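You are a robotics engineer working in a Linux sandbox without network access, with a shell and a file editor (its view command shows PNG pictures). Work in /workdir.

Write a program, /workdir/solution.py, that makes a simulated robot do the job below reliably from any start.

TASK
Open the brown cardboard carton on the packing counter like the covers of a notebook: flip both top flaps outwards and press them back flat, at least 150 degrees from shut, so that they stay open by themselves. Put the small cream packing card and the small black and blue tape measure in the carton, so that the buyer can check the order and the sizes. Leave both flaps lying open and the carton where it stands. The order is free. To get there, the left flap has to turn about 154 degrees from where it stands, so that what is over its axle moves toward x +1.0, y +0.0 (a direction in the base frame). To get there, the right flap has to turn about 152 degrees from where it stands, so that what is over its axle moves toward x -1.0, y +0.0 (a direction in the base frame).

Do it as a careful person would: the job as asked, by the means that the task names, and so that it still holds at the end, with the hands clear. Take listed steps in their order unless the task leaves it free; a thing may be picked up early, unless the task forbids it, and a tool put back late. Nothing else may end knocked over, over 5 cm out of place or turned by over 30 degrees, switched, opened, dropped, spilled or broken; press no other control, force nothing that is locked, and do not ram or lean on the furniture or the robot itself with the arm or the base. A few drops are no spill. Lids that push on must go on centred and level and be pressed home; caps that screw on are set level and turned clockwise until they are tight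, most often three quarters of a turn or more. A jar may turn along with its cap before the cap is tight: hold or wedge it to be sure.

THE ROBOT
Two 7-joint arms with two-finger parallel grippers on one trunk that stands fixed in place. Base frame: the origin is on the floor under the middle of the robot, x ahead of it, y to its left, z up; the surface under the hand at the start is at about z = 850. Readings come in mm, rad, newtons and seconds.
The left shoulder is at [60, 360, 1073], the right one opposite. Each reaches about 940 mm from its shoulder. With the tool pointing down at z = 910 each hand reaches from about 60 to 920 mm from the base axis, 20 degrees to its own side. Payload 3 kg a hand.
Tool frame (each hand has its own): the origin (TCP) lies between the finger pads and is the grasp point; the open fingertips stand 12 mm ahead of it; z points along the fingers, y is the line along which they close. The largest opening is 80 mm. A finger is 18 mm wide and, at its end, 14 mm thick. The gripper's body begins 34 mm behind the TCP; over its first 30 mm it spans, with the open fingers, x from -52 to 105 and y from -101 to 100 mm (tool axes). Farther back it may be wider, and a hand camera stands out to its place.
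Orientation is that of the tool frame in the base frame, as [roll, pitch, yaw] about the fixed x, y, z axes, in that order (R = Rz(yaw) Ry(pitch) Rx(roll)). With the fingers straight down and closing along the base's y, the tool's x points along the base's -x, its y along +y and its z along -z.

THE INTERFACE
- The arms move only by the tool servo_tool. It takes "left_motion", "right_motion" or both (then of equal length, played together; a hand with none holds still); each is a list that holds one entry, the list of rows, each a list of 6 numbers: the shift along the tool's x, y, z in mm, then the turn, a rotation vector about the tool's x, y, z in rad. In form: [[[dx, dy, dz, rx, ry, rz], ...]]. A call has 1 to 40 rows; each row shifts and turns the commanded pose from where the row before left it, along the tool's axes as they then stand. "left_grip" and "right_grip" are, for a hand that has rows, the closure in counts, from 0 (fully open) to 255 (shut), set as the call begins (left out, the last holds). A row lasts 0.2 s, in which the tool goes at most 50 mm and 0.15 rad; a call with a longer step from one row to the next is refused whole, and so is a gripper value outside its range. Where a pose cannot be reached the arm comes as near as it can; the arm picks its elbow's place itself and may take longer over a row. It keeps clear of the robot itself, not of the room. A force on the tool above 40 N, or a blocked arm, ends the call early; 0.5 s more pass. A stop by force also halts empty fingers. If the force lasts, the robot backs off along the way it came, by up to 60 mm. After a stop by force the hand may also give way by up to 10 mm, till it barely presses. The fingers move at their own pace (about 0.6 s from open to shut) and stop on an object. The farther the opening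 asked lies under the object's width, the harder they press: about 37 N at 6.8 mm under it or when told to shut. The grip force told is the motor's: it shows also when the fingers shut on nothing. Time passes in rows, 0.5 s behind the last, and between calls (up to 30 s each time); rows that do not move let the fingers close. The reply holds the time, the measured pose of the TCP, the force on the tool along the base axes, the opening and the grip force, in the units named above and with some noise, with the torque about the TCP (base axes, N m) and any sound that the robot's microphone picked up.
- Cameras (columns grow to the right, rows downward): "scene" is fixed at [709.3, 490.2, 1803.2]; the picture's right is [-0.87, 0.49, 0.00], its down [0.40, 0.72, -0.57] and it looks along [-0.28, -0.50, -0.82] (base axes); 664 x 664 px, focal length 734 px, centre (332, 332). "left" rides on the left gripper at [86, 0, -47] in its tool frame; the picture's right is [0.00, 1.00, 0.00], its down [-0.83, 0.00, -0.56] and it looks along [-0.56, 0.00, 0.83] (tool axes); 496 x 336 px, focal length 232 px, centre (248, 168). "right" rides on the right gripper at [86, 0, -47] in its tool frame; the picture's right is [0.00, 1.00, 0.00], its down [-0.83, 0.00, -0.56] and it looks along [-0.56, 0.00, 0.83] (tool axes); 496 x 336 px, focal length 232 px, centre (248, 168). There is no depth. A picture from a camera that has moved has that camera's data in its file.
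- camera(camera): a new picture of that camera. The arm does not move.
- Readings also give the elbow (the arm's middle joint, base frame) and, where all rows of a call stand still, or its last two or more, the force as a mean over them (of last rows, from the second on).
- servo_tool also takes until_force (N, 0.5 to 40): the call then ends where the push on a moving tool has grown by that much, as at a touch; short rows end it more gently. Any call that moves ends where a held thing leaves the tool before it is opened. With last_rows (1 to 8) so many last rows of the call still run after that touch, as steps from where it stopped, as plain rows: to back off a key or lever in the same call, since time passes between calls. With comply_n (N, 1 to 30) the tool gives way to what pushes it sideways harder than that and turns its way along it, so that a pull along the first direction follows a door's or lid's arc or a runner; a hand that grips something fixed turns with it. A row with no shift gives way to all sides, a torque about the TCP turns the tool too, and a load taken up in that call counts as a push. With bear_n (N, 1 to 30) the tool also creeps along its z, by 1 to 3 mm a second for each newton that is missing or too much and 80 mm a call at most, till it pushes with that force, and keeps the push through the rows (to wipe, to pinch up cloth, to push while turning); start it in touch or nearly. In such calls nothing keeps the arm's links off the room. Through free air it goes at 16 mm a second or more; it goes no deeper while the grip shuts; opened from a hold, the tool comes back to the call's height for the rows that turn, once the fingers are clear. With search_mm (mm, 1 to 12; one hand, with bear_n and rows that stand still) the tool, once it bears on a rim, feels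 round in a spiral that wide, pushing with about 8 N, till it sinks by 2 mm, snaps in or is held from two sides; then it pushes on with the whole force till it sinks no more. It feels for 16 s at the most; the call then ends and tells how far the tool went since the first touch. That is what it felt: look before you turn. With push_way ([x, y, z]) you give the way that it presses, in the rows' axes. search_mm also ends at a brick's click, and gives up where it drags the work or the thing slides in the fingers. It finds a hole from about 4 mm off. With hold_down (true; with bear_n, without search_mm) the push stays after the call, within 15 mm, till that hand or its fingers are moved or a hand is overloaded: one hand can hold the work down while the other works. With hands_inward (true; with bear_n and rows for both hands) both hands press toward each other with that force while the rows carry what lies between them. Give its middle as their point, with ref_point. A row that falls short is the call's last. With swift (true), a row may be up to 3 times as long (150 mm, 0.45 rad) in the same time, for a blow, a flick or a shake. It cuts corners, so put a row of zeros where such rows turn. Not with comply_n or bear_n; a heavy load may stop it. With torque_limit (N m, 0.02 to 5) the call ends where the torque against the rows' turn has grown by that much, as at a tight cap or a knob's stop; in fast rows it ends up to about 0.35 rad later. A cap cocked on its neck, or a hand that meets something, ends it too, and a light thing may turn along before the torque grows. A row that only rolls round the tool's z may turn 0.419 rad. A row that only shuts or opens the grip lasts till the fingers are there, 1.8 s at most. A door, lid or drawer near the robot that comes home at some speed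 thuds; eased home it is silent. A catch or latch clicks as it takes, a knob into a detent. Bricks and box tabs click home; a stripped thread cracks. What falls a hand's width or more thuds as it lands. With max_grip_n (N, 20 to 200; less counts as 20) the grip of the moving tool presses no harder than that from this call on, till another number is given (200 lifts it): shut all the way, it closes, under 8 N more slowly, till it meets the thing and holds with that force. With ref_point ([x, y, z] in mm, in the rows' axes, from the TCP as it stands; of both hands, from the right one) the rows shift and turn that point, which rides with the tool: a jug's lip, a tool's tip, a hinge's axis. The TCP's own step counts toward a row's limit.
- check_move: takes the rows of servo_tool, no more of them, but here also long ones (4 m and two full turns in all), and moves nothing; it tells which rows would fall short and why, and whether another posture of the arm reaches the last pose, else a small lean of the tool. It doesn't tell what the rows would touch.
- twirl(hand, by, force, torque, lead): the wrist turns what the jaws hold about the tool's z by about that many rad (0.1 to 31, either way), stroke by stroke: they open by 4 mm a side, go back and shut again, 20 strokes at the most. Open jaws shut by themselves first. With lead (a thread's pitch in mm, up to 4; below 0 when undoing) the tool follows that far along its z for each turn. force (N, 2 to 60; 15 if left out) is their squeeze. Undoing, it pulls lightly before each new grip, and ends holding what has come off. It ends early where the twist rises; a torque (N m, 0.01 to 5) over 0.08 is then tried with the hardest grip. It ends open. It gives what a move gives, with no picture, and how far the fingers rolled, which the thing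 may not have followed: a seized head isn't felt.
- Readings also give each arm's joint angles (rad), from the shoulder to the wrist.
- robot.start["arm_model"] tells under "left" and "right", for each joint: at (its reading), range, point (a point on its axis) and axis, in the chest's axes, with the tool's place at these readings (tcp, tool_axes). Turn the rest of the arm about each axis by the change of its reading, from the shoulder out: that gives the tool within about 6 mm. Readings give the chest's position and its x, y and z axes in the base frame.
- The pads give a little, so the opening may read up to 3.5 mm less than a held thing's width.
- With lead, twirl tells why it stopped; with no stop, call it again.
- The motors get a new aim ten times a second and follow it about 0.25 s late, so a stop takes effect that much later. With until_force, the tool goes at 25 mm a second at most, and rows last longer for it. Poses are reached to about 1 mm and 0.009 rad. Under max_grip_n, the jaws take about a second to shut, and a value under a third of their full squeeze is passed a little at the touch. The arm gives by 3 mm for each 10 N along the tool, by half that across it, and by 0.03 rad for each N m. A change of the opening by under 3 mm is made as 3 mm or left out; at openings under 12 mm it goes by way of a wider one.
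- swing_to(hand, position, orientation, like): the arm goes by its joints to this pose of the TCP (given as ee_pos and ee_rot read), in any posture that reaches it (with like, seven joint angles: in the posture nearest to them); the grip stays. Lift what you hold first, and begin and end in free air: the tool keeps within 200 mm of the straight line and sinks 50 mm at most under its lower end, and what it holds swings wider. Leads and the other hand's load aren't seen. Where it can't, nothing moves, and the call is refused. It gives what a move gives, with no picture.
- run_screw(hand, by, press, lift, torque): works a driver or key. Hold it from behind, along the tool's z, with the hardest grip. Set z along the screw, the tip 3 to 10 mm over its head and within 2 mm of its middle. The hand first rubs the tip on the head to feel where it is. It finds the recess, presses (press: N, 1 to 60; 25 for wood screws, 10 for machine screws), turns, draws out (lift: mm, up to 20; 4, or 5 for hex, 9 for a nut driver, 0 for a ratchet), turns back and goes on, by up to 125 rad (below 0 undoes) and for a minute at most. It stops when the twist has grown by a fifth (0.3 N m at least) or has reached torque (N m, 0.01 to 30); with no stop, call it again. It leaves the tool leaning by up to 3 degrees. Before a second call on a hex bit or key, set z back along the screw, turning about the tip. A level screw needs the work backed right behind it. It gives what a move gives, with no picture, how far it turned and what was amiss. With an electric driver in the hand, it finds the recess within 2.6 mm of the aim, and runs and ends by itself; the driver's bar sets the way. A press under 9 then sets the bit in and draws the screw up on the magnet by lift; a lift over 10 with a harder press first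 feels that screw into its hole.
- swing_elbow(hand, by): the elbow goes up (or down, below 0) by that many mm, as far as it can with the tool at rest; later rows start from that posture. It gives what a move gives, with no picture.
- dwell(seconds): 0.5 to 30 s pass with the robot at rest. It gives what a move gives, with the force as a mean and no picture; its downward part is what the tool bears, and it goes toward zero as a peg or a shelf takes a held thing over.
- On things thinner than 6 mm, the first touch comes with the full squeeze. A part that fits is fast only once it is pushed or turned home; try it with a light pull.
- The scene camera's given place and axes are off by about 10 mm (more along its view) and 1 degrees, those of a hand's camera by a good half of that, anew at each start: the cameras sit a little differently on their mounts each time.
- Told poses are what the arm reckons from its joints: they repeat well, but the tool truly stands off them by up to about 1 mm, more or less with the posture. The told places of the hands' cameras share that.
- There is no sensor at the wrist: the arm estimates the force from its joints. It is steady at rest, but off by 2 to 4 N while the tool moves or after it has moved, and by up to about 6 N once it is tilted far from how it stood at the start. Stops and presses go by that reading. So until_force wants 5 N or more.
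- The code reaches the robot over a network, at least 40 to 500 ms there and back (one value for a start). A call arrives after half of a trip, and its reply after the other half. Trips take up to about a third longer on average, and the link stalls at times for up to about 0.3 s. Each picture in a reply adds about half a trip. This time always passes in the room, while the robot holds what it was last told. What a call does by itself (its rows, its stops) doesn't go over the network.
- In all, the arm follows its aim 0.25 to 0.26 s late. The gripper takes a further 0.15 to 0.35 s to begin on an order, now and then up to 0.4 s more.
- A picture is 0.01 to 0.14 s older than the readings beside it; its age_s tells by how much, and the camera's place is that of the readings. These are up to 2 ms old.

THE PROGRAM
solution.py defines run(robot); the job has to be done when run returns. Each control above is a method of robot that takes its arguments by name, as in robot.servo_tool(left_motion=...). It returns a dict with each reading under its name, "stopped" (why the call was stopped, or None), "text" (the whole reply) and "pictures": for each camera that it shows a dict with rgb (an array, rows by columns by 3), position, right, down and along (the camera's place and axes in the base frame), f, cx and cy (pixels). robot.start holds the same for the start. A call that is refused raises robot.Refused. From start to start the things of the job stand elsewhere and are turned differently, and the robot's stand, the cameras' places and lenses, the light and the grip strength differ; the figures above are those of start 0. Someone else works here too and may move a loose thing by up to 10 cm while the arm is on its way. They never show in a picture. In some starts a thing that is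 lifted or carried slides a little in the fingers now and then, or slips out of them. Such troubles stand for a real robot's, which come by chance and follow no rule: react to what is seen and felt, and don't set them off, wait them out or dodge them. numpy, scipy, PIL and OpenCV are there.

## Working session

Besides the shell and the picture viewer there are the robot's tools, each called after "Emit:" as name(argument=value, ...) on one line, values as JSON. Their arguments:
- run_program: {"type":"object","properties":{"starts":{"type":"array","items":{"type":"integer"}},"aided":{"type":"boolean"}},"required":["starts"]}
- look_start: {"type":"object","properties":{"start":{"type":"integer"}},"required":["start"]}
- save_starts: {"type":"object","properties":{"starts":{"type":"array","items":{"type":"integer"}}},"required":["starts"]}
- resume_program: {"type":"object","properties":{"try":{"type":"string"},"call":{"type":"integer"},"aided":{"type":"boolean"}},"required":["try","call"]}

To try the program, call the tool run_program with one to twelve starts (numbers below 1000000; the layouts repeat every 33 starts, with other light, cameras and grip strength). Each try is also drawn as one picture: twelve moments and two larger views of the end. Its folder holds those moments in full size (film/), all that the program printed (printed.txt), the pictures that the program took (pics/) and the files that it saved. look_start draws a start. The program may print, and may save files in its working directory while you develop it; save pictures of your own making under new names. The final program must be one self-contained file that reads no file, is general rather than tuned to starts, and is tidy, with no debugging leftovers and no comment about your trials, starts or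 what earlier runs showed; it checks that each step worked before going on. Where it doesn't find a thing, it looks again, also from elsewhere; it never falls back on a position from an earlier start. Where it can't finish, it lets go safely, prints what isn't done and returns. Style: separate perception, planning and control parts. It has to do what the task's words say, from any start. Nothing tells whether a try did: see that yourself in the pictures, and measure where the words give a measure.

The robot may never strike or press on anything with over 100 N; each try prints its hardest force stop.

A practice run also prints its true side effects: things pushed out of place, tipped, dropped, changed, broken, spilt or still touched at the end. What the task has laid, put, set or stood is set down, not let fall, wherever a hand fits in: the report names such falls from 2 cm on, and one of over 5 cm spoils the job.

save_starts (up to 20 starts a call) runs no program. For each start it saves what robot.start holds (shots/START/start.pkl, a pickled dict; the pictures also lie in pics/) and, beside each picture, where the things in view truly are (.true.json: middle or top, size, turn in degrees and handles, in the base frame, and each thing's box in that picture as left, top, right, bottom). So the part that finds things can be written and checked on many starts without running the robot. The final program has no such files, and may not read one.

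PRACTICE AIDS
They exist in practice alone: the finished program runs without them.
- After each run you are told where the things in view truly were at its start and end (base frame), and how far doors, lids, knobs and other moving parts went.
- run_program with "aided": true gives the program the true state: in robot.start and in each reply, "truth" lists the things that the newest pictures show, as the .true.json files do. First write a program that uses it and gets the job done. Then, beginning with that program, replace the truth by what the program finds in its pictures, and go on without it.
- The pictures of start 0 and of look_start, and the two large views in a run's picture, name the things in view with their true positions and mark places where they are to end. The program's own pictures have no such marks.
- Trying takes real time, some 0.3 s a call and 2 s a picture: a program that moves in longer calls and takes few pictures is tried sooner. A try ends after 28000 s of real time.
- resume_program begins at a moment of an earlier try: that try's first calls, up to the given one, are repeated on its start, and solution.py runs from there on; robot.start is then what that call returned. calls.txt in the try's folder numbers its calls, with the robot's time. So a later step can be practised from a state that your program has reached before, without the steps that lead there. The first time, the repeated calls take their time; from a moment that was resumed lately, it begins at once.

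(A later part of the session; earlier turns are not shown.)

```bash
cd /workdir; cat dev/src/20_plan.py
```

```text
# ======================================================================================
# Planning
# ======================================================================================

WRIST_REACH = (205.0, 715.0)    # how near to its shoulder, and how far from it, an arm takes its wrist
WRIST_BEHIND, WRIST_ASIDE = 210.0, 88.0     # of the TCP and of the tool's axis
HOPELESS = 3000.0               # the price of a step for which there is no plan
HOOK_LEAN, FLAT_LEAN = deg(20), deg(45)     # of the fingers, as they hook a flap and as they press it flat
SWING_LEANS = deg([45, 34, 25])             # as they swing it; the lesser ones spare the arm's reach
BOTTLE_SHIFT = 44.0             # at the most, so that it still stands in its place
SLIDE = 35.0                    # how far the tape measure may slide down in the fingers, and still be held
SLOT_GAP = 5.0                  # under it, where it is expected to touch down in an end of the carton
ON_THE_SHIRTS = 200.0           # the cost of putting it where it sticks out, and has to be taken up again
OVERHANG = 31.0                 # of the card, over the counter's edge
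SCOOP_SKEWS = deg([30, 40, 46, 50, -30, -40, -46])
SCOOP_TILT = deg(35)
SCOOP_DEPTH, HELD_DEPTH = 12.0, 8.0     # of the TCP beyond the card's edge: aimed at, and once it is gripped
SCOOP_OFFSET = 26.0             # of the TCP from the card's middle, toward the wrist
STAND_PLACE, STAND_GAP = 155.0, 2.0     # of the card as it is let go: along the carton, and over its floor
STAND_TILT = deg(85)
WIPE_BEYOND = 8.0               # how far within a flap's hinge a card that lies on it is drawn


class Plan(NamedTuple):
    """Legs of poses for one hand. The first leg is the one pose where it waits, clear of everything."""
    hand: str
    legs: list
    opening: float
    cost: float
    room: float
    goal: object = None

    @property
    def start(self):
        return self.legs[0][0]

    @property
    def path(self):
        return [pose for leg in self.legs for pose in leg]


def leaning(way, lean):
    """Tool axes with the camera toward `way` and the fingers pointing down and, by `lean`, that way too."""
    return frame(way * np.sin(lean) - UP * np.cos(lean), way)


def tool_pose(point, axes, tool_point):
    """The pose that puts this point of the tool at that point of the room."""
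    return Pose(point - axes @ np.array(tool_point, float), axes)


def camera_pose(position, target, yaw):
    """The pose from which the hand's camera looks at a spot of the counter, the picture's top toward `yaw`."""
    position = np.array(position, float)
    along = unit(at_height(target, TOP) - position)
    return tool_pose(position, frame(along, np.cross(-heading(yaw), along)) @ CAMERA_AXES.T, CAMERA_PLACE)


def watch_poses(x, y):
    """Where the hands wait, out of each other's way, and see a carton that stands at x, y."""
    return {hand: camera_pose((min(x - 130, 480), y + side * 370, 1340), (x + 30, y + side * 60), deg(180 - side * 55))
            for hand, side in zip(HANDS, (1, -1))}


def watch_pose_on(hand, carton, point):
    """The pose that turns a waiting hand's camera to a point over the carton."""
    eye = watch_poses(carton.x, carton.y)[hand].placed(CAMERA_PLACE)
    target = eye + (point - eye) * (eye[2] - TOP) / (eye[2] - point[2])
    return camera_pose(eye, target, deg(125 if hand == "left" else 235))


def first_poses():
    return {"left": camera_pose((400, 170, 1340), (600, 140), np.pi),
            "right": camera_pose((400, -360, 1330), (560, -290), np.pi)}


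def survey_poses(x, y, number):
    """Pairs of poses that show the whole counter round a carton at x, y; each number gives other ones."""
    shift = number * np.array([-20.0, 45.0 * (-1) ** number, -10.0])
    table = (((530, 110, 120, 150, 155), (530, -430, 40, -370, 210)),
             ((540, 380, 120, 260, 205), (540, -150, 110, -170, 165)),
             ((380, 330, 60, 260, 175), (380, -170, 60, -120, 195)))
    return [{hand: camera_pose(np.array([place_x, y + place_y, 1325]) + shift, (x + aim_x, y + aim_y), deg(yaw))
             for hand, (place_x, place_y, aim_x, aim_y, yaw) in zip(HANDS, row)} for row in table] + [watch_poses(x, y)]


def spot_pose(spot, middle_y, number):
    """A pose for the hand on its side that shows a spot amid the picture; each number gives another one."""
    place = np.array([np.clip(spot[0], 400, 520), spot[1], 1290]) + 80 * heading(number * deg(120))
    return {"left" if spot[1] > middle_y else "right": camera_pose(place, spot, np.pi)}


def hand_boxes(opening):
    """The hand as boxes in its tool frame, each as its low and its high corner: the body, and the fingers."""
    body = [((-20, -100, -100), (20, 100, -34)), ((-32, -60, -110), (32, 60, -65)),
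            ((-54, -17, -89), (-20, 17, -53)), ((20, -10, -90), (76, 10, -62)), ((76, -15, -85), (113, 15, -45)),
            ((-78, 12, -168), (-12, 78, -102)), ((-45, -45, -160), (45, 45, -100)), ((-55, -55, -310), (55, 55, -160))]
    finger = np.array([((-9, 0, -6), (9, 15, TIP)), ((-9, 3, -14), (9, 21, -6)), ((-11, 8, -34), (11, 26, -14))])
    finger = finger + [0, opening / 2, 0]
    return np.array(body, float), np.concatenate([finger, np.sort(finger * [1, -1, 1], axis=1)])


@cache
def hand_corners(opening):
    return np.array([list(itertools.product(*box.T)) for box in np.concatenate(hand_boxes(opening))])


def obstacles(scene, carton=True, tape=True, bottle=True):
    parts = [scene.clutter]
    if bottle and scene.bottle:
        parts.append(scene.bottle.points())
    if carton:
        parts.append(scene.carton.points())
    if tape and scene.known("tape"):
        parts.append(scene.tape.hull())
    return np.concatenate(parts)


def clearance(scene, points, path, opening, load=None):
    """The least distance along a path, up to 40 mm, of the hand and its load from the points and the furniture."""
    body, fingers = hand_boxes(opening)
    boxes = np.concatenate([body, fingers] + ([[(load.min(0), load.max(0))]] if load is not None else []))
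    corners = np.concatenate([list(itertools.product(*box.T)) for box in body])
    least = 40.0
    for pose in path[:1] + in_steps(path, 25.0, 0.2):
        local = pose.local(points)
        local = local[np.all((local > boxes[:, 0].min(0) - least) & (local < boxes[:, 1].max(0) + least), axis=1)]
        gaps = np.maximum(boxes[:, :1] - local, local - boxes[:, 1:])
        distances = np.linalg.norm(np.maximum(gaps, 0), axis=2) + np.minimum(gaps.max(2), 0)
        x, _, z = (pose.position + corners @ pose.axes.T).T
        counter = np.maximum(scene.edge - x, z - TOP)
        handles = np.maximum(scene.edge - HANDLE_DEPTH - x, z - HANDLE_TOP)
        least = min(distances.min(initial=least), counter.min(), handles.min(), scene.wall - x.max())
        if least < 0:
            break
    return least


def arch(start, goal, least_height, long_way):
    """The way from one pose to another that crosses at this height at least, turning the short or the long way."""
    begin, end = (at_height(pose.position, max(pose.position[2], least_height)) for pose in (start, goal))
    twist = start.turn_to(goal)
    roll = -np.sign(twist[2]) * 2 * np.pi * long_way * UP
    return [Pose(begin + part * (end - begin), start.axes @ turn(part * twist) @ turn(part * roll))
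            for part in np.linspace(0, 1, 5)] + [goal]


def routes(scene, start, goal, opening, load=None):
    """Ways to a pose that clear whatever lies between: for each way of turning, the roomiest and the lowest."""
    if start.distance(goal) < 40:
        yield [goal]
        return
    room = partial(clearance, scene, obstacles(scene), opening=opening, load=load)
    at_start, at_goal = (min(25.0, room([pose]) - 2) for pose in (start, goal))
    for long_way in (False, True):
        ways, merits = [], []
        for rise in (0, 40, 90, 150, 220, 300):
            route = arch(start, goal, min(start.position[2], goal.position[2]) + rise, long_way)
            up, across, down = (min(room(part), 25.0) for part in ([start, route[0]], route[:-1], route[-2:]))
            if up >= min(at_start, 4) and across >= min(at_start, at_goal) and down >= at_goal:
                ways.append(route)
                merits.append(up + across - rise / 30)
                if across == 25:
                    break
        if ways:
            yield from (ways[index] for index in sorted({0, np.argmax(merits)}, reverse=True))


def aloft(pose, shoulder):
    """The pose raised above all things, and drawn in if it is far from the shoulder."""
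    rise, outward = max(0, 1200 - pose.position[2]), at_height(pose.position - shoulder, 0)
    return pose.shifted(rise * UP - np.clip(np.linalg.norm(outward) - 450, 0, rise) * unit(outward))


def wrist_distance(pose, shoulder):
    x, y, z = pose.local(shoulder)
    return np.hypot(z + WRIST_BEHIND, np.hypot(x, y) - WRIST_ASIDE)


def twist_from_rest(pose, shoulder):
    """About how far the last joint stands from the middle of its range, for a tool that points down."""
    return abs(yaw_between(turn(np.pi / 4 * UP) @ (pose.position - shoulder), -pose.axes[:, 0]))


def price(scene, plan):
    """A plan's own cost, raised for an arm near the end of its reach and for little room."""
    if plan.room <= 0:
        return np.inf
    reach = [wrist_distance(pose, scene.shoulders[plan.hand]) for pose in plan.path]
    beyond = max(WRIST_REACH[0] - min(reach), max(reach) - WRIST_REACH[1])
    strain = 1.5 * max(0, beyond + 40) + 20 * max(0, beyond)
    return plan.cost + strain + 3 * max(0, 20 - plan.room) + 30 * max(0, 6 - plan.room)


def best_price(scene, plans):
    return min([HOPELESS] + [price(scene, plan) for plan in plans])


def ranked(scene, plans, hands_at, failed):
    """The plans that leave room for the hand, the most promising first; one that has failed is less so."""
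    def rank(plan):
        failures = sum(plan.hand == other.hand and plan.start.distance(other.start) < 12 for other in failed)
        return price(scene, plan) + 0.05 * hands_at[plan.hand].distance(plan.start) + 40 * failures

    return sorted((plan for plan in plans if plan.room > 0), key=rank)


def bottle_goal(scene):
    """A place close by where the bottle is out of the flaps' way, or as nearly so as can be; None if it may stay."""
    bottle, points = scene.bottle, obstacles(scene, carton=False, bottle=False)

    def cost(place):
        gap = scene.carton.sweep_gap(place.middle) - BOTTLE_RADIUS
        room = np.linalg.norm((points - place.middle)[:, :2], axis=1).min(initial=scene.wall - place.x) - BOTTLE_RADIUS
        shift = np.linalg.norm(place.middle - bottle.middle)
        return shift + 3 * max(0, 10 - gap) + 6 * max(0, -gap) + 3 * max(0, 8 - room)

    if not bottle or scene.carton.sweep_gap(bottle.middle) > BOTTLE_RADIUS:
        return None
    return min((Bottle(*(bottle.middle + shift * heading(yaw))[:2])
                for shift in np.linspace(12, BOTTLE_SHIFT, 12) for yaw in deg(np.arange(0, 360, 10))), key=cost)


def bottle_hinders(scene):
    """Whether the bottle has yet to go to its goal, for a flap that is still to be opened."""
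    if not scene.bottle_goal:
        return False
    across, _ = scene.carton.local(scene.bottle.middle)
    astray = np.linalg.norm(scene.bottle.middle - scene.bottle_goal.middle)
    return astray > SAME_PLACE and scene.carton.angle(across) < FLAP_OPEN


def bottle_moves(scene):
    """Take the bottle by its cap from the front, lift it just clear of the counter, and stand it at its goal."""
    bottle, goal, points = scene.bottle, scene.bottle_goal, obstacles(scene, bottle=False)
    for hand, swing, lean in itertools.product(HANDS, deg([0, 25, -25]), deg([60, 45, 75])):
        way = heading(yaw_between(AHEAD, bottle.middle - scene.shoulders[hand]) + swing)
        grasp = Pose(bottle.middle, leaning(way, lean))
        down, back = grasp.shifted(goal.middle - bottle.middle), -70 * grasp.axes[:, 2]
        over = [grasp.shifted(7 * UP), down.shifted(7 * UP)]
        legs = [[grasp.shifted(back)], [grasp], over, [down], [down.shifted(back)]]
        room = clearance(scene, points, [pose for leg in legs for pose in leg], WIDE)
        yield Plan(hand, legs, WIDE, 40 * abs(swing) + 40 * abs(lean - deg(55)), room, goal)


def flap_legs(carton, side, offset, swing_lean):
    """Wait above a flap's free edge, dip beside it, hook under it, swing it over, press it flat, and leave.

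    The poses are those of the shut fingertips' leading edge, out from the hinge and up. Once the flap
    is hooked, that edge keeps to the flap's own circle till the flap is steep enough to slide on it.
    """
    way, angle = side * carton.across, max(carton.angle(side), deg(1))

    def pose(out, up, lean):
        point = carton.point(side * HALF_WIDTH, offset, HINGE + up) + out * way
        return tool_pose(point, leaning(way, lean), (FINGER_HALF_WIDTH, 0, TIP))

    def polar(radius, bearing):
        return np.array([-radius * np.cos(bearing), radius * np.sin(bearing)])

    if angle < deg(30):
        out, underside = polar(FLAP_WIDTH, angle) - [0, BOARD / 2]
        heel = 2 * FINGER_HALF_WIDTH * np.sin(HOOK_LEAN)
        beside_flap = carton.angle(-side) < deg(30)
        up = max(underside - 8, BOARD / 2 + heel) if beside_flap else SHIRTS - HINGE + heel
        dip, hook = (out - 9, up), (out + (underside - up) * np.tan(HOOK_LEAN) + 3, up)
    else:
        dip, hook = polar(FLAP_WIDTH + 8, angle - deg(20)), polar(80, angle - deg(20))
    radius, first = np.hypot(*hook), np.arctan2(hook[1], -hook[0])
    turned = np.array([part for part in (3, 6, 10, 15, 20, 26, *range(35, 170, 12)) if first + deg(part) < deg(153)])
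    radii = radius - np.maximum(np.interp(turned, (0, 10, 25, 45, 90), (0, 0.5, 4, 12, radius - 80)), 0)
    leans = np.minimum(np.interp(turned, (0, 30), (HOOK_LEAN, FLAT_LEAN)),
                       np.interp(turned, (70, 110), (swing_lean, FLAT_LEAN)))
    swing = [pose(*polar(r, first + deg(part)), lean) for r, part, lean in zip(radii, turned, leans)]
    wait = pose(dip[0], dip[1] + 125, swing_lean - deg(15))
    down, flat = pose(*dip, HOOK_LEAN), pose(75, 29, FLAT_LEAN)
    return [[wait], [down.shifted(35 * UP)], [down], [pose(*hook, HOOK_LEAN)], swing, [flat], [flat.shifted(90 * UP)]]


def flap_plans(scene, side):
    points = obstacles(scene, carton=False)
    for offset, lean in itertools.product((0, -35, 35, -70, 70, -105, 105, -135, 135), SWING_LEANS):
        legs = flap_legs(scene.carton, side, offset, lean)
        room = clearance(scene, points, [pose for leg in legs for pose in leg], SHUT)
        for hand in HANDS:
            cost = 0.3 * abs(offset) + max(0, abs(offset) - 105) + 130 * (FLAT_LEAN - lean)
            yield Plan(hand, legs, SHUT, cost + 30 * twist_from_rest(legs[0][0], scene.shoulders[hand]), room)


def tape_grasps(scene):
    """Wait above the tape measure, and come down with the fingers on both sides of it, or at both of its ends."""
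    tape, points = scene.tape, obstacles(scene, tape=False)
    if tape.upright:
        grips = [(0, TAPE_THICKNESS, height, 2 * (height - 46)) for height in (46, 52, 58, 63)]
        grips += [(1, TAPE_LENGTH, height, 4 * (height - 42)) for height in (42, 46, 50)]
    else:
        grips = [(0, TAPE_HEIGHT, 17, 0), (1, TAPE_LENGTH, 17, 40)]
    for (quarter, width, height, cost), half, lean in itertools.product(grips, (0, 1), deg([0, 12, 20, -20, 35, 50])):
        axes = leaning(heading(tape.yaw + quarter * np.pi / 2 + half * np.pi), lean)
        grasp, opening = Pose(at_height(tape.middle, tape.level + height), axes), min(WIDE, width + 22)
        legs = [[grasp.shifted(-75 * axes[:, 2])], [grasp]]
        room = clearance(scene, points, [legs[0][0], grasp], opening)
        for hand in HANDS:
            twist = twist_from_rest(grasp, scene.shoulders[hand])
            yield Plan(hand, legs, opening, cost + 60 * abs(lean) + 15 * twist, room)


def end_costs(scene):
    """The ends of the open carton that the tape measure may take, and what each adds to the card's cost."""
    if min(scene.carton.angle(-1), scene.carton.angle(1)) < FLAP_OPEN:
        return {}
    if scene.packed("card"):
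        return dict.fromkeys(scene.free_ends("card"), 0.0)
    places = list(card_places(scene, "right", scooped_card(SCOOP_SKEWS[1]), 1))
    return {end: best_price(scene, (plan for plan in places if end * scene.carton.local(plan.goal.middle)[1] < 0))
            - best_price(scene, places) for end in (-1, 1)}


def tape_on_shirts(scene, side, end, quarter):
    carton, tape = scene.carton, scene.tape
    depth = (TAPE_THICKNESS if tape.upright else TAPE_HEIGHT, TAPE_LENGTH)[quarter % 2]
    x, y, _ = carton.point(side * 56, end * (SHIRTS_HALF_LENGTH - 18 - depth / 2), 0)
    return replace(tape, x=x, y=y, yaw=carton.yaw + quarter * np.pi / 2, level=SHIRTS)


def corner_costs(scene):
    """The open corners of the carton, and what the tape measure adds to the other steps' cost if it rests there."""
    carton, costs = scene.carton, {}
    for side, end in itertools.product((-1, 1), (-1, 1)):
        if carton.angle(side) > deg(120):
            after = replace(scene, tape=tape_on_shirts(scene, side, end, 1), unseen=set())
            on_card = scene.packed("card") and scene.card.gaps(after.tape.hull()).min() < 10
            flap = best_price(after, flap_plans(after, -side)) if carton.angle(-side) < FLAP_OPEN else 0
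            costs[side, end] = ON_THE_SHIRTS + 200 * on_card + flap
    return costs


def tape_slots(scene, pick, ends):
    """Stand the tape measure on the carton's floor, between the shirts and an end wall.

    The fingers fit in there only if they hold it by its ends. It passes the rim at a distance, and the shirts too.
    """
    carton, tape, grasp = scene.carton, scene.tape, pick.legs[1][0]
    if not tape.upright or pick.opening < WIDE:
        return
    points = np.concatenate([obstacles(scene, tape=False), carton.shirts()])
    for (end, extra), half in itertools.product(ends.items(), (0, 1)):
        x, y, _ = carton.point(0, end * END_PLACE, 0)
        goal = replace(tape, x=x, y=y, yaw=carton.yaw + half * np.pi, level=FLOOR)
        down, inward = grasp.carried(tape, goal).shifted(SLOT_GAP * UP), -end * carton.along
        above, rim, shirts = (down.shifted((z - FLOOR - SLOT_GAP) * UP + shift * inward)
                              for z, shift in ((RIM + SLIDE + 20, 5), (RIM - 3, 5), (SHIRTS - 3, 0)))
        legs = [[above], [rim, shirts, down.shifted(SLIDE * UP)], [down], [above]]
        cost = extra + 0.1 * grasp.distance(down) + 15 * twist_from_rest(down, scene.shoulders[pick.hand])
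        yield Plan(pick.hand, legs, WIDE, cost, clearance(scene, points, [above, down], WIDE), goal)


def tape_rests(scene, pick, corners):
    """Put the tape measure on the shirts, in a corner of the carton."""
    points, grasp = obstacles(scene, tape=False), pick.legs[1][0]
    for ((side, end), extra), quarter in itertools.product(corners.items(), range(4)):
        goal = tape_on_shirts(scene, side, end, quarter)
        down = grasp.carried(scene.tape, goal)
        near = down.shifted(SLIDE * UP)
        legs = [[near.shifted(35 * UP)], [near], [down], [down.shifted(-70 * down.axes[:, 2])]]
        cost = extra + 0.2 * grasp.distance(down) + 15 * twist_from_rest(down, scene.shoulders[pick.hand])
        room = clearance(scene, points, [legs[0][0], down], pick.opening)
        yield Plan(pick.hand, legs, pick.opening, cost, room, goal)


def tape_picks(scene, to_stow=False):
    """The grasps, each dearer by what it then costs its hand to put the tape measure in, or to stow it in an end."""
    ends, corners = end_costs(scene), {} if to_stow else corner_costs(scene)
    for grasp in tape_grasps(scene):
        if price(scene, grasp) < HOPELESS:
            extra = best_price(scene, tape_slots(scene, grasp, ends))
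            if extra > ON_THE_SHIRTS:
                extra = min(extra, best_price(scene, tape_rests(scene, grasp, corners)))
            if extra < HOPELESS:
                yield grasp._replace(cost=grasp.cost + extra)


def flaps_before_tape(scene, sides):
    """Which of these flaps to open before the tape measure is taken, and in what order.

    An open flap may cover it on the counter; in the carton it may be in the way of opening the other.
    """
    def total(order):
        state, cost = scene, 0.0
        for side in order:
            cost += best_price(state, flap_plans(state, side))
            state = replace(state, carton=state.carton.with_angle(side, FLAP_FLAT))
            gap = np.linalg.norm((patch(state.carton.flap(side)) - scene.tape.middle)[:, :2], axis=1).min()
            cost += max(0, 180 - gap)
        return cost + best_price(state, tape_picks(state))

    orders = [order for count in range(len(sides) // 2, 3) for order in itertools.permutations(sides, count)]
    return min(orders, key=total)


def card_track(scene, goal):
    """The places through which to slide the card to its goal, and the room that it has on that way."""
    card, points = scene.card, np.concatenate([obstacles(scene), scene.marks])
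    points = points[(points[:, 2] < TOP + 40) & (card.gaps(points) > 4) & (card.gaps(points) < 400)]

    def room(track):
        return min(replace(b, x=x, y=y).gaps(points).min(initial=30.0) for a, b in zip([card] + track, track)
                   for x, y in np.linspace((a.x, a.y), (b.x, b.y), 12)[1:])

    halfway = (card.x + goal.x) / 2
    tracks = [[goal], [replace(goal, x=card.x), goal], [replace(goal, x=halfway, y=card.y), goal]]
    return max(((track, room(track)) for track in tracks), key=lambda way: min(way[1], 12))


def card_strokes(scene, goal, hand):
    """Press on the card with both fingertips, and draw it toward its goal.

    It goes over the edge only if it lies square, under fingers that are wide apart on its far part.
    The other holds are for getting it out of a tight place.
    """
    card, points = scene.card, obstacles(scene)
    goal = replace(goal, yaw=card.yaw + np.clip(goal.yaw - card.yaw, -deg(45), deg(45)))
    near_edge = replace(goal, x=max(goal.x, scene.edge + 55))
    kinds = [(WIDE, goal if abs(card.yaw) < deg(12) else near_edge, [(24, 0, 0, 0), (10, 0, 0, 28)])]
    if np.linalg.norm(card.middle - near_edge.middle) > 30 and card.x > scene.edge + 45:
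        kinds.append((26.0, near_edge, [(0, aside, twist, 140 + 30 * abs(twist))
                                        for aside in (0, 30, -30) for twist in deg(np.arange(-135, 136, 45))]))
    for opening, end, holds in kinds:
        track, _ = card_track(scene, end)
        for (back, aside, twist, cost), lean in itertools.product(holds, deg([30, 15, 0, -15])):
            spot = card.middle + back * heading(card.yaw) + aside * heading(card.yaw + np.pi / 2) + 4 * UP
            lowest = (-np.sign(lean) * FINGER_HALF_WIDTH, 0, TIP)
            touch = tool_pose(spot, leaning(-heading(card.yaw + twist), lean), lowest)
            slide = [touch.carried(card, place) for place in track]
            legs = [[touch.shifted(100 * UP)], [touch], slide, [slide[-1].shifted(100 * UP)]]
            room = clearance(scene, points, [legs[0][0], touch] + slide, opening)
            yield Plan(hand, legs, opening, cost + 60 * abs(lean - deg(30)), room, end)


def card_grip(yaw, tilt, skew, facing):
    """Tool axes for a card that slopes down by `tilt` toward `yaw`.

    Within its plane, the fingers point `skew` to the left of that; the camera is on their left (`facing` 1) or right.
    """
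    level = frame(heading(yaw + skew), heading(yaw + skew + facing * np.pi / 2))
    return turn(tilt * heading(yaw + np.pi / 2)) @ level


def card_scoops(scene, card, hands=HANDS):
    """Bring the lower finger under the card's overhang, lift it a little, and (once gripped) take it over the counter.

    The hand comes from the side where there is no room for it between the counter and the shoulder.
    """
    points, inward, along = obstacles(scene), heading(card.yaw), heading(card.yaw + np.pi / 2)
    slope = turn(SCOOP_TILT * along) @ inward
    for skew, (rise, far) in itertools.product(SCOOP_SKEWS, ((90, 100), (150, 70))):
        aside = -np.sign(skew) * along
        rim = card.middle - CARD_WIDTH / 2 * inward + SCOOP_OFFSET * aside
        touch = Pose(rim + WIDE / 2 * np.cross(slope, along) + SCOOP_DEPTH * slope,
                     card_grip(card.yaw, SCOOP_TILT, skew, np.sign(skew)))
        under, back = touch.shifted(-7 * UP), 15 * aside - 34 * inward
        legs = [[under.shifted(back + 70 * UP + 15 * aside)], [under.shifted(back), under], [touch.shifted(14 * UP)],
                [touch.shifted(z * UP + x * inward) for z, x in ((30, 6), (rise - 20, 30), (rise, far))]]
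        held = legs[2] + legs[3] + [legs[3][-1].shifted(100 * UP)]
        room = min(clearance(scene, points, legs[0] + legs[1] + legs[2], WIDE),
                   clearance(scene, points, held, SHUT, scooped_card(skew)))
        for hand in hands:
            yield Plan(hand, legs, WIDE, 200 * (hand == "left") + 20 * (skew < 0) + 0.3 * rise, room, (card, skew))


def card_stations(scene):
    """Places along the counter's edge to which the card can be slid, and from which it can be scooped up."""
    for shift in np.arange(-216, 217, 18):
        goal = Card(scene.edge + CARD_WIDTH / 2 - OVERHANG, scene.card.y + shift, 0.0, TOP)
        _, room = card_track(scene, goal)
        for plan in card_scoops(scene, goal) if room > -15 else ():
            yield plan._replace(cost=plan.cost + 0.2 * abs(shift) + 3 * max(0, 15 - room) + 30 * max(0, 3 - room))


def scooped_card(skew):
    """Where the card's corners are in the tool frame, once it is scooped up."""
    middle = (CARD_WIDTH / 2 - HELD_DEPTH) * AHEAD + np.sign(skew) * SCOOP_OFFSET * LEFT
    return rectangle(middle, CARD_WIDTH / 2 * AHEAD, CARD_LENGTH / 2 * LEFT) @ card_grip(0.0, 0.0, skew, np.sign(skew))


def card_shows(scene, hand, skew):
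    """Hold the card over the carton, its face toward the other hand's camera."""
    spot = scene.carton.point(-30, 0, 1060)
    for shift, swing in itertools.product((0, 50), deg([0, 20, -20])):
        position = spot - shift * unit(at_height(spot - scene.shoulders[hand], 0))
        yaw = yaw_between(AHEAD, position - scene.shoulders[hand]) + np.sign(skew) * swing
        pose = Pose(position, card_grip(yaw, SCOOP_TILT, skew, np.sign(skew)))
        room = clearance(scene, obstacles(scene), [pose], SHUT, scooped_card(skew))
        yield Plan(hand, [[pose]], SHUT, 0.2 * shift + 40 * abs(swing), room)


def card_places(scene, hand, held, facing):
    """Stand the held card on the carton's floor, between the shirts and an end wall, and leave it leaning on that wall.

    On the soft shirts, an edge of it would dig in or spring away.
    """
    carton = scene.carton
    points = np.concatenate([obstacles(scene), carton.shirts()])
    for end, inward, across in itertools.product(scene.free_ends("tape"), (True, False), (0, -30, 30)):
        yaw = carton.yaw + end * (-1 if inward else 1) * np.pi / 2
        spot = carton.point(across, end * STAND_PLACE, 0)
        for skew in deg(np.arange(-60, 61, 4)):
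            axes = card_grip(yaw, STAND_TILT, skew, facing)
            corners = held @ axes.T
            middle = corners.mean(0)
            height = middle[2] - corners[:, 2].min()
            place = spot - (middle @ carton.across) * carton.across
            down = Pose(at_height(place, FLOOR + STAND_GAP - corners[:, 2].min()), axes)
            if down.position[2] < SHIRTS or height > CARD_LENGTH / 2 + 4:
                continue
            legs = [[down.shifted(110 * UP)], [down], [down.shifted(100 * UP)]]
            room = clearance(scene, points, [legs[0][0], down], SHUT)
            cost = 2 * height + 15 * max(0, height - 49) + 60 * (not inward) + 0.3 * abs(across)
            cost += 20 * twist_from_rest(down, scene.shoulders[hand])
            yield Plan(hand, legs, AJAR, cost, room, Card(*spot[:2], carton.yaw + np.pi / 2, FLOOR))


def card_wipes(scene):
    """Press on the outermost part of a card that lies on a flap, and draw it over the hinge onto the shirts."""
    carton, card = scene.carton, scene.card
    side, face = np.sign(carton.local(card.middle)[0]), patch(card.hull(), 2.0)
    outs = side * carton.local(face)[:, 0] - HALF_WIDTH
    spot, inward = face[outs > outs.max() - 14].mean(0), -side * carton.across
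    hinge = spot + max(0, side * carton.local(spot)[0] - HALF_WIDTH) * inward
    shift = (outs.max() + WIPE_BEYOND) * inward
    goal = replace(card, x=card.x + shift[0], y=card.y + shift[1])
    spots = (carton.draped(spot) + 4 * UP, at_height(hinge, HINGE + 5), at_height(spot + shift, HINGE + 2))
    points = obstacles(scene, carton=False)
    for way, lean in itertools.product((inward, -inward), deg([15, 30, 45])):
        track = [tool_pose(point, leaning(way, lean), (-FINGER_HALF_WIDTH, 0, TIP)) for point in spots]
        legs = [[track[0].shifted(100 * UP)], track[:1], track[1:], [track[-1].shifted(100 * UP)]]
        room = clearance(scene, points, [legs[0][0]] + track, SHUT)
        cost = 60 * abs(lean - deg(15 if way is inward else 35))
        for hand in HANDS:
            yield Plan(hand, legs, SHUT, cost + 30 * twist_from_rest(track[0], scene.shoulders[hand]), room, goal)
```

```bash
cd /workdir; cat dev/rp.py | head -30; cat dev/src/40_job.py; cat dev/src/30_control.py
```

```text
import glob,time,sys,pickle,os
os.chdir('/workdir/dev')
exec(''.join(open(f).read() for f in sorted(glob.glob('src/[012]*.py'))))
import vis
np.set_printoptions(precision=1,suppress=True,linewidth=200)
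def T(tr,k):
    r=[t for n,t in tr.items() if k in n]; return r[0] if r else None
def unplain(x):
    if isinstance(x,tuple) and len(x)==2 and isinstance(x[0],str) and x[0]=='Scene': x[1].setdefault('shoulders',None); x[1].setdefault('unseen',set())
    if isinstance(x,tuple) and len(x)==2 and isinstance(x[1],dict): return globals()[x[0]](**{k:unplain(v) for k,v in x[1].items()})
    return x
def rundir(n): return n if os.path.isdir(n) else '../runs/'+n
def recs(d): return pickle.load(open(rundir(d)+'/rec.pkl','rb'))
def picfile(d,n,h):
    fs=sorted(glob.glob(rundir(d)+'/pics/*.png')); return f'{rundir(d)}/pics/000_{h}.png' if n==0 else [f for f in fs if '/000_' not in f][n-1]
def getviews(d,r): return [View(vis.load(picfile(d,f,h)),h,o,Lens(m,t)) for f,h,o,m,t in r['views']]
def get(d,i):
    r=recs(d)[i]; return getviews(d,r),[unplain(a) for a in r['args']],r
def draw(v,hulls,col=(0,255,0),im=None,s=2):
    if im is None: im=cv2.resize(np.clip(v.rgb,0,255).astype(np.uint8),None,fx=s,fy=s)
    for h in hulls:
        p=((v.project(h)+.5)*s-.5); cv2.polylines(im,[cv2.convexHull(np.clip(p,-1e4,1e4).astype(np.int32))],True,col,1)
    return im
# ======================================================================================
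# The job
# ======================================================================================

TRIES = 4           # of a step, before the other steps get their turn; it gets as many again after them
STOW = "stow the tape measure in an end of the carton"
SEARCHES = 12       # rounds of pictures, in all, for things that have got out of sight


class Job:
    def __init__(self, robot):
        self.arms, self.scene, self.tries = Arms(robot), None, Counter()
        self.doubted = []           # places where a look from close by has missed a thing
        self.chosen, self.failed = [], []   # plans: the newest of this step, and those that ended in a setback
        self.tape_set_down = False

    def do(self):
        self.survey()
        while steps := [step for step in self.steps_left() if self.tries[step[0]] < 2 * TRIES]:
            name, action = min(steps, key=lambda step: self.tries[step[0]] // TRIES)
            self.tries[name] += 1
            self.chosen = []
            try:
                action()
            except Setback as setback:
                print(f"{name}: {setback}")
                self.failed += self.chosen
            self.stand_back()
            self.take_stock()
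            if "carton" in self.scene.unseen:
                raise Setback("the carton is not in sight")

    def steps_left(self):
        """What is still to do, in the order to do it: names and actions."""
        scene, carton = self.scene, self.scene.carton
        tape_out = not (scene.stowed("tape") or scene.packed("tape") and self.tape_set_down)
        sides = [side for side in (1, -1) if carton.angle(side) < FLAP_OPEN]
        first = [side for side in sides if carton.angle(side) > deg(30)]
        if sides and not first:
            first = list(flaps_before_tape(scene, sides)) if tape_out and scene.known("tape") else sides[:1]
        steps = [(f"open the {'far' if side > 0 else 'near'} flap", partial(self.open_flap, side))
                 for side in first + [side for side in sides if side not in first]]
        if tape_out:
            steps.insert(len(first), ("put the tape measure in", self.put_tape))
        elif scene.tape.level == SHIRTS and scene.tape.upright and not sides and self.tries[STOW] < 3:
            steps.append((STOW, partial(self.put_tape, to_stow=True)))
        if bottle_hinders(scene):
            steps.insert(0, ("stand the bottle aside", self.shift_bottle))
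        if not scene.packed("card"):
            on_flap = scene.known("card") and scene.card.level == SHIRTS
            steps.append(("wipe the card in", self.wipe_card) if on_flap else ("put the card in", self.put_card))
        return steps

    # ---- Looking

    def views_from(self, stations):
        views = []
        for goals in stations:
            with suppress(Setback):
                self.arms.move_both(goals)
            views += [self.arms.look(hand) for hand in goals]
        return views

    def survey(self):
        views = [self.arms.view(hand, self.arms.state) for hand in HANDS] + self.views_from([first_poses()])
        for number in range(3):
            patches = brown_patches(views)
            middle = np.mean([self.arms.pose(hand).position for hand in HANDS], axis=0) + 150 * AHEAD
            views = views[:4] + self.views_from(survey_poses(*(patches[0] if patches else middle)[:2], number))
            self.arms.lenses = calibrate(views)
            counter, carton = find_counter(views), find_carton(views)
            if counter and carton:
                scene = self.scene = Scene(*counter, carton, self.arms.shoulders, {"tape", "card", "bottle"})
                self.recognise(views, sorted(scene.unseen))
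                self.search()
                scene.unseen.discard("bottle")
                scene.clutter = columns_under(foreign(find_clutter(views, *counter), scene))
                scene.marks = foreign(find_marks([view.without(carton.hulls()) for view in views], *counter), scene)
                scene.bottle_goal = bottle_goal(scene)
                return
        raise Setback("the carton and the counter were not found")

    def recognise(self, views, names):
        scene = self.scene
        for name in names:
            if not scene.stowed(name) and (thing := FINDERS[name](views, scene, getattr(scene, name))):
                setattr(scene, name, thing)
                scene.unseen.discard(name)

    def search(self):
        """Look from other places, as long as a thing is unseen."""
        scene = self.scene
        for _ in range(3):
            if scene.unseen and self.tries["search"] < SEARCHES:
                self.tries["search"] += 1
                names, number = [name for name in FINDERS if name in scene.unseen], self.tries["search"] % 3
                guesses = [thing.middle for name in names if (thing := getattr(scene, name))]
                stations = [spot_pose(guess, scene.carton.y, number) for guess in guesses]
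                self.recognise(self.views_from(stations + survey_poses(scene.carton.x, scene.carton.y, number)), names)

    def take_stock(self):
        self.scene.unseen.add("carton")
        self.recognise([self.arms.look(hand) for hand in HANDS], FINDERS)
        self.search()

    def see(self, hand, name, tolerance=np.inf):
        """What this hand's camera shows of a thing, which has to be within a tolerance of its known place.

        From close by it may be hidden. So where it is missed, but then seen again from afar, that holds.
        """
        known = getattr(self.scene, name)
        seen = FINDERS[name]([self.arms.look(hand)], self.scene, known)
        if seen and np.linalg.norm(seen.middle - known.middle) < tolerance:
            return seen
        if any(np.linalg.norm(place - known.middle) < SAME_PLACE for place in self.doubted):
            return known
        self.doubted.append(known.middle)
        self.scene.unseen.add(name)
        raise Setback(f"the {name} is not where it was")

    # ---- Getting about

    def choose(self, plans, load=None):
        """The best of these plans that the arm can follow, and the way to its start."""
        arms = self.arms
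        for plan in ranked(self.scene, plans, {hand: arms.pose(hand) for hand in HANDS}, self.failed)[:30]:
            opening = plan.opening if load is None else arms.opening(plan.hand)
            for route in routes(self.scene, arms.pose(plan.hand), plan.start, opening, load):
                if arms.can_follow(plan.hand, route + plan.path[1:]):
                    self.chosen = [plan]
                    return plan, route
        raise Setback("there is no room for the hand, or no arm reaches")

    def approach(self, name, plans):
        """Go to the start of the best plan and look from there, till what is seen leaves the plan as it is."""
        if name in self.scene.unseen:
            raise Setback(f"the {name} is not in sight")
        plan, route = self.choose(plans())
        for _ in range(4):
            hand = plan.hand
            self.arms.move(hand, route, opening=plan.opening)
            setattr(self.scene, name, self.see(hand, name))
            plan, route = self.choose(plan for plan in plans() if plan.hand == hand)
            if self.arms.pose(hand).distance(plan.start) < 25:
                break
        self.arms.move(hand, route, SLOW, plan.opening)
        return plan

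    def carry(self, plans, load):
        """Take a load to above the best of these places that the arm does get to; gives that plan."""
        plans = list(plans)
        for _ in range(3):
            place, route = self.choose(plans, load)
            try:
                self.arms.move(place.hand, route, 30.0)
                return place
            except Lost:
                raise
            except Setback as setback:
                print(f"carry: {setback}")
                plans = [plan for plan in plans if plan.start.distance(place.start) > 60]
        raise Setback("no place in the carton was reached")

    def stand_back(self):
        """Take both hands up and aside, to where they watch the carton."""
        for hand, goal in watch_poses(self.scene.carton.x, self.scene.carton.y).items():
            for _ in range(3):
                try:
                    if self.arms.pose(hand).distance(goal) > 40:
                        self.withdraw(hand, goal)
                except Setback as setback:
                    print(f"stand back: {setback}")
            if self.arms.opening(hand) > 5:
                self.arms.grip(hand, SHUT)

    def withdraw(self, hand, goal):
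        """Back out from among the things, and go to a pose; by the joints, if the arm can follow no way there."""
        arms, pose = self.arms, self.arms.pose(hand)
        if pose.position[2] < HINGE + 60:
            clear = pose.shifted(-20 * pose.axes[:, 2])
            arms.feel(hand, [clear, clear.shifted(60 * UP)], SLOW)
        for route in routes(self.scene, arms.pose(hand), goal, arms.opening(hand)):
            if arms.can_follow(hand, route):
                arms.move(hand, route)
                return
        arms.feel(hand, [aloft(arms.pose(hand), arms.shoulders[hand])], FAST)
        if arms.pose(hand).position[2] > HINGE + 80:
            arms.swing(hand, goal)

    @contextmanager
    def gripping(self, pick, load):
        """Shut the fingers; if what follows goes wrong, set their load down where it was taken from."""
        arms, hand, origin = self.arms, pick.hand, self.arms.pose(pick.hand)
        try:
            arms.grip(hand, SHUT)
            yield
        except Lost:
            raise
        except Setback:
            if arms.pose(hand).distance(origin) > 6:
                here, above = arms.pose(hand), origin.shifted(2 * SLIDE * UP)
                ways = routes(self.scene, here, above, arms.opening(hand), load)
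                arms.move(hand, next(ways, arch(here, above, HINGE + 150, False)), 30.0)
                arms.move(hand, [origin.shifted(SLIDE * UP)], SLOW)
                arms.set_down(hand, origin)
            arms.grip(hand, pick.opening)
            raise

    # ---- The steps

    def shift_bottle(self):
        plan = self.approach("bottle", partial(bottle_moves, self.scene))
        arms, hand = self.arms, plan.hand
        _, grasp, over, (down,), away = plan.legs
        arms.move(hand, grasp, SLOW, until_force=GUARD)
        self.see(hand, "bottle", SAME_PLACE)
        self.scene.guess("bottle", plan.goal)
        try:
            arms.grip(hand, SHUT)
            if arms.opening(hand) < CAP_RADIUS:
                raise Lost("the bottle is not in the fingers")
            arms.move(hand, over, 3.0)
            arms.set_down(hand, down)
        finally:
            arms.grip(hand, WIDE)
        arms.move(hand, away, SLOW)
        self.recognise([arms.look(hand)], ["bottle"])

    def open_flap(self, side):
        plan = self.approach("carton", partial(flap_plans, self.scene, side))
        _, near, dip, hook, swing, flat, away = plan.legs
        arms, hand = self.arms, plan.hand
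        arms.move(hand, near)
        arms.move(hand, dip, GENTLE, until_force=GUARD)
        arms.move(hand, hook, GENTLE)
        arms.move(hand, swing, 18.0)
        arms.move(hand, flat, GENTLE)
        self.scene.guess("carton", self.scene.carton.with_angle(side, FLAP_FLAT))
        arms.move(hand, away)

    def put_tape(self, to_stow=False):
        scene, arms = self.scene, self.arms
        if max(scene.carton.angle(-1), scene.carton.angle(1)) < deg(120):
            raise Setback("the carton is shut")
        pick = self.approach("tape", partial(tape_picks, scene, to_stow))
        hand, grasp = pick.hand, pick.legs[1][0]
        arms.move(hand, [grasp], SLOW, until_force=GUARD)
        self.see(hand, "tape", SAME_PLACE)
        scene.unseen.add("tape")
        places = [*tape_slots(scene, pick, end_costs(scene)), *tape_rests(scene, pick, corner_costs(scene))]
        load = grasp.local(np.concatenate([scene.tape.hull(), scene.tape.hull() - SLIDE * UP]))
        with self.gripping(pick, load):
            self.check_tape(hand)
            arms.move(hand, [grasp.shifted(12 * UP), pick.start], SLOW)
            place = self.carry(places, load)
            _, lower, (down,), away = place.legs
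            scene.guess("tape", place.goal)
            arms.move(hand, lower, GENTLE, until_force=GUARD)
            self.check_tape(hand)
            arms.set_down(hand, down)
            self.check_tape(hand)
        arms.grip(hand, pick.opening)
        self.tape_set_down = True
        arms.move(hand, away, SLOW)
        self.recognise([arms.look(hand)], ["tape"])

    def check_tape(self, hand):
        if self.arms.opening(hand) < TAPE_THICKNESS - 10:
            raise Lost("the tape measure is not in the fingers")

    def put_card(self):
        scene, arms = self.scene, self.arms
        if min(scene.carton.angle(-1), scene.carton.angle(1)) < deg(120):
            raise Setback("the carton is not open")
        pick = self.slide_card()
        hand, (card, skew) = pick.hand, pick.goal
        _, under, lift, away = pick.legs
        scene.guess("card", card)
        arms.move(hand, under, 8.0, until_force=GUARD)
        arms.move(hand, lift, GENTLE)
        with self.gripping(pick, scooped_card(skew)):
            arms.move(hand, away[:1], SLOW)
            if card_near([arms.look(hand)], scene, card):
                raise Setback("the card still lies on the counter")
            arms.move(hand, away[1:], 25.0)
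            for _ in range(3):
                held = self.inspect_card(hand, skew)
                place = self.carry(card_places(scene, hand, held, np.sign(skew)), held)
                if not arms.feel(hand, place.legs[1], SLOW, until_force=GUARD):
                    break
                arms.move(hand, place.legs[0], SLOW)
        scene.guess("card", place.goal)
        arms.grip(hand, AJAR)
        arms.move(hand, place.legs[2], SLOW)
        self.recognise([arms.look(hand)], ["card"])

    def inspect_card(self, hand, skew):
        """Show the card, which may have slid in the fingers, to the other hand; gives its corners in the tool frame."""
        arms, other, scooped = self.arms, OTHER[hand], scooped_card(skew)
        self.carry(card_shows(self.scene, hand, skew), scooped)
        view, = self.views_from([{other: watch_pose_on(other, self.scene.carton, arms.pose(hand).position)}])
        held = find_held_card(view, arms.pose(hand))
        return scooped if held is None else held

    def wipe_card(self):
        wipe = self.approach("card", partial(card_wipes, self.scene))
        arms, hand = self.arms, wipe.hand
        _, (touch,), slide, away = wipe.legs
        arms.move(hand, [touch.shifted(15 * UP)], 25.0)
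        arms.move(hand, [touch], GENTLE)
        self.scene.guess("card", wipe.goal)
        arms.drag(hand, touch, slide, 6.0)
        arms.move(hand, away, 25.0)

    def slide_card(self):
        """Slide the card till it overhangs the counter's edge; gives the plan to scoop it up, begun."""
        scene, arms = self.scene, self.arms
        if not scene.known("card"):
            raise Setback("the card is not in sight")
        station, _ = self.choose(card_stations(scene))
        hand, goal = station.hand, station.goal[0]
        for _ in range(8):
            card = scene.card
            if -3 < card.x - goal.x < 4 and abs(card.y - goal.y) < 10 and abs(card.yaw) < deg(5):
                pick, route = self.choose(card_scoops(scene, card, [hand]))
                arms.move(hand, route, opening=WIDE)
                self.see(hand, "card", SAME_PLACE)
                return pick
            stroke = self.approach("card", partial(card_strokes, scene, goal, hand))
            _, (touch,), slide, away = stroke.legs
            arms.move(hand, [touch.shifted(15 * UP)], 25.0)
            arms.move(hand, [touch], GENTLE)
            self.see(hand, "card", SAME_PLACE)
            scene.guess("card", stroke.goal)
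            arms.drag(hand, touch, slide, 7.0)
            arms.move(hand, [slide[-1].shifted(6 * UP)] + away, 25.0)
            self.recognise([arms.look(hand)], ["card"])
            if not scene.known("card"):
                break
        raise Setback("the card did not come to the edge")


def run(robot):
    job = Job(robot)
    try:
        job.do()
    except Setback as setback:
        print(f"Stopped: {setback}")
    left = [name for name, _ in job.steps_left()] if job.scene else ["all of the job"]
    print("Not done: " + ", ".join(left) if left else "Done.")
# ======================================================================================
# Control
# ======================================================================================

FAST, SLOW, GENTLE = 40.0, 15.0, 5.0    # mm a row
GUARD = 12.0                            # N; a push that ends a move near things


def rows_along(path, step, angle):
    poses = path[:1] + in_steps(path, step, angle)
    return [[float(value) for value in (*a.local(b.position), *a.turn_to(b))] for a, b in zip(poses, poses[1:])]


def grip_counts(opening):
    return int(round(255 * (1 - opening / WIDE)))


class Arms:
    """The two arms and their cameras."""

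    def __init__(self, robot):
        self.robot, self.state = robot, robot.start
        self.lenses = {hand: Lens() for hand in HANDS}
        chest = np.array(robot.start["chest position"])
        self.shoulders = {hand: chest + robot.start["arm_model"][hand]["point"][0] for hand in HANDS}

    def pose(self, hand):
        return Pose(np.array(self.state[hand + "_ee_pos"], float),
                    Rotation.from_euler("xyz", self.state[hand + "_ee_rot"]).as_matrix())

    def opening(self, hand):
        return float(self.state[hand + "_gripper_width"])

    def view(self, hand, reply):
        return View(reply["pictures"][hand], hand, self.opening(hand), self.lenses[hand])

    def look(self, hand):
        return self.view(hand, self.robot.camera(camera=hand))

    def can_follow(self, hand, path):
        rows = rows_along([self.pose(hand)] + path, 1000.0, 2.0)
        try:
            return "would fall short" not in self.robot.check_move(**{hand + "_motion": [rows]})["text"]
        except self.robot.Refused:
            return False

    def servo(self, **arguments):
        """One call of the servo; gives why it was stopped, or None."""
        try:
            self.state = self.robot.servo_tool(**arguments)
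        except self.robot.Refused as refusal:
            raise Setback(f"a move was refused: {refusal}") from refusal
        if "left the tool" in (self.state["stopped"] or ""):
            raise Lost("it has slipped out of the fingers")
        return self.state["stopped"]

    def feel(self, hand, path, step, opening=None, **options):
        """Follow a path as far as the tool gets; gives why it was stopped, or None."""
        rows = rows_along([self.pose(hand)] + path, step, 0.13)
        if opening is not None:
            options[hand + "_grip"] = grip_counts(opening)
        for first in range(0, len(rows), 40):
            stopped = self.servo(**{hand + "_motion": [rows[first:first + 40]]}, **options)
            if stopped:
                return stopped
        return None

    def move(self, hand, path, step=FAST, opening=None, **options):
        stopped = self.feel(hand, path, step, opening, **options)
        if stopped or self.pose(hand).distance(path[-1]) > 15:
            raise Setback(stopped or f"the {hand} hand fell short")

    def move_both(self, goals):
        """Take both hands, with shut fingers, straight to poses in free air, as near as they get."""
        rows = {hand: rows_along([self.pose(hand), goal], FAST, 0.13)[:40] for hand, goal in goals.items()}
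        count = max(len(part) for part in rows.values())
        self.servo(**{hand + "_motion": [part + [[0.0] * 6] * (count - len(part))] for hand, part in rows.items()},
                   **{hand + "_grip": grip_counts(SHUT) for hand in goals})

    def swing(self, hand, goal):
        """Go by the joints, into the posture that is most like the one at the start."""
        orientation = Rotation.from_matrix(goal.axes).as_euler("xyz").tolist()
        try:
            self.state = self.robot.swing_to(hand=hand, position=goal.position.tolist(), orientation=orientation,
                                             like=list(self.robot.start[hand + "_joint angles"]))
        except self.robot.Refused as refusal:
            raise Setback(f"a swing was refused: {refusal}") from refusal

    def grip(self, hand, opening):
        self.servo(**{hand + "_motion": [[[0.0] * 6] * 3], hand + "_grip": grip_counts(opening)})

    def drag(self, hand, start, path, force):
        """From `start`, just above a surface: press down on it, and keep pressing along a path."""
        push = {"bear_n": force, "push_way": (-UP @ start.axes).tolist()}
        stopped = self.servo(**{hand + "_motion": [[[0.0] * 6] * 6]}, **push)
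        sunk = (self.pose(hand).position - start.position) * UP
        if stopped or abs(sunk[2]) > 12:
            raise Setback(stopped or "the fingers did not bear on the card")
        self.move(hand, [pose.shifted(sunk) for pose in path], 8.0, **push)

    def set_down(self, hand, goal):
        """Lower what the hand holds till it touches, which is expected at `goal`, a little below."""
        for _ in range(4):
            before = self.pose(hand).position[2]
            self.feel(hand, [goal.shifted(-6 * UP)], 2.0, until_force=6)
            height = self.pose(hand).position[2]
            if height < goal.position[2] + 2 or height > before - 1.5:
                return
```

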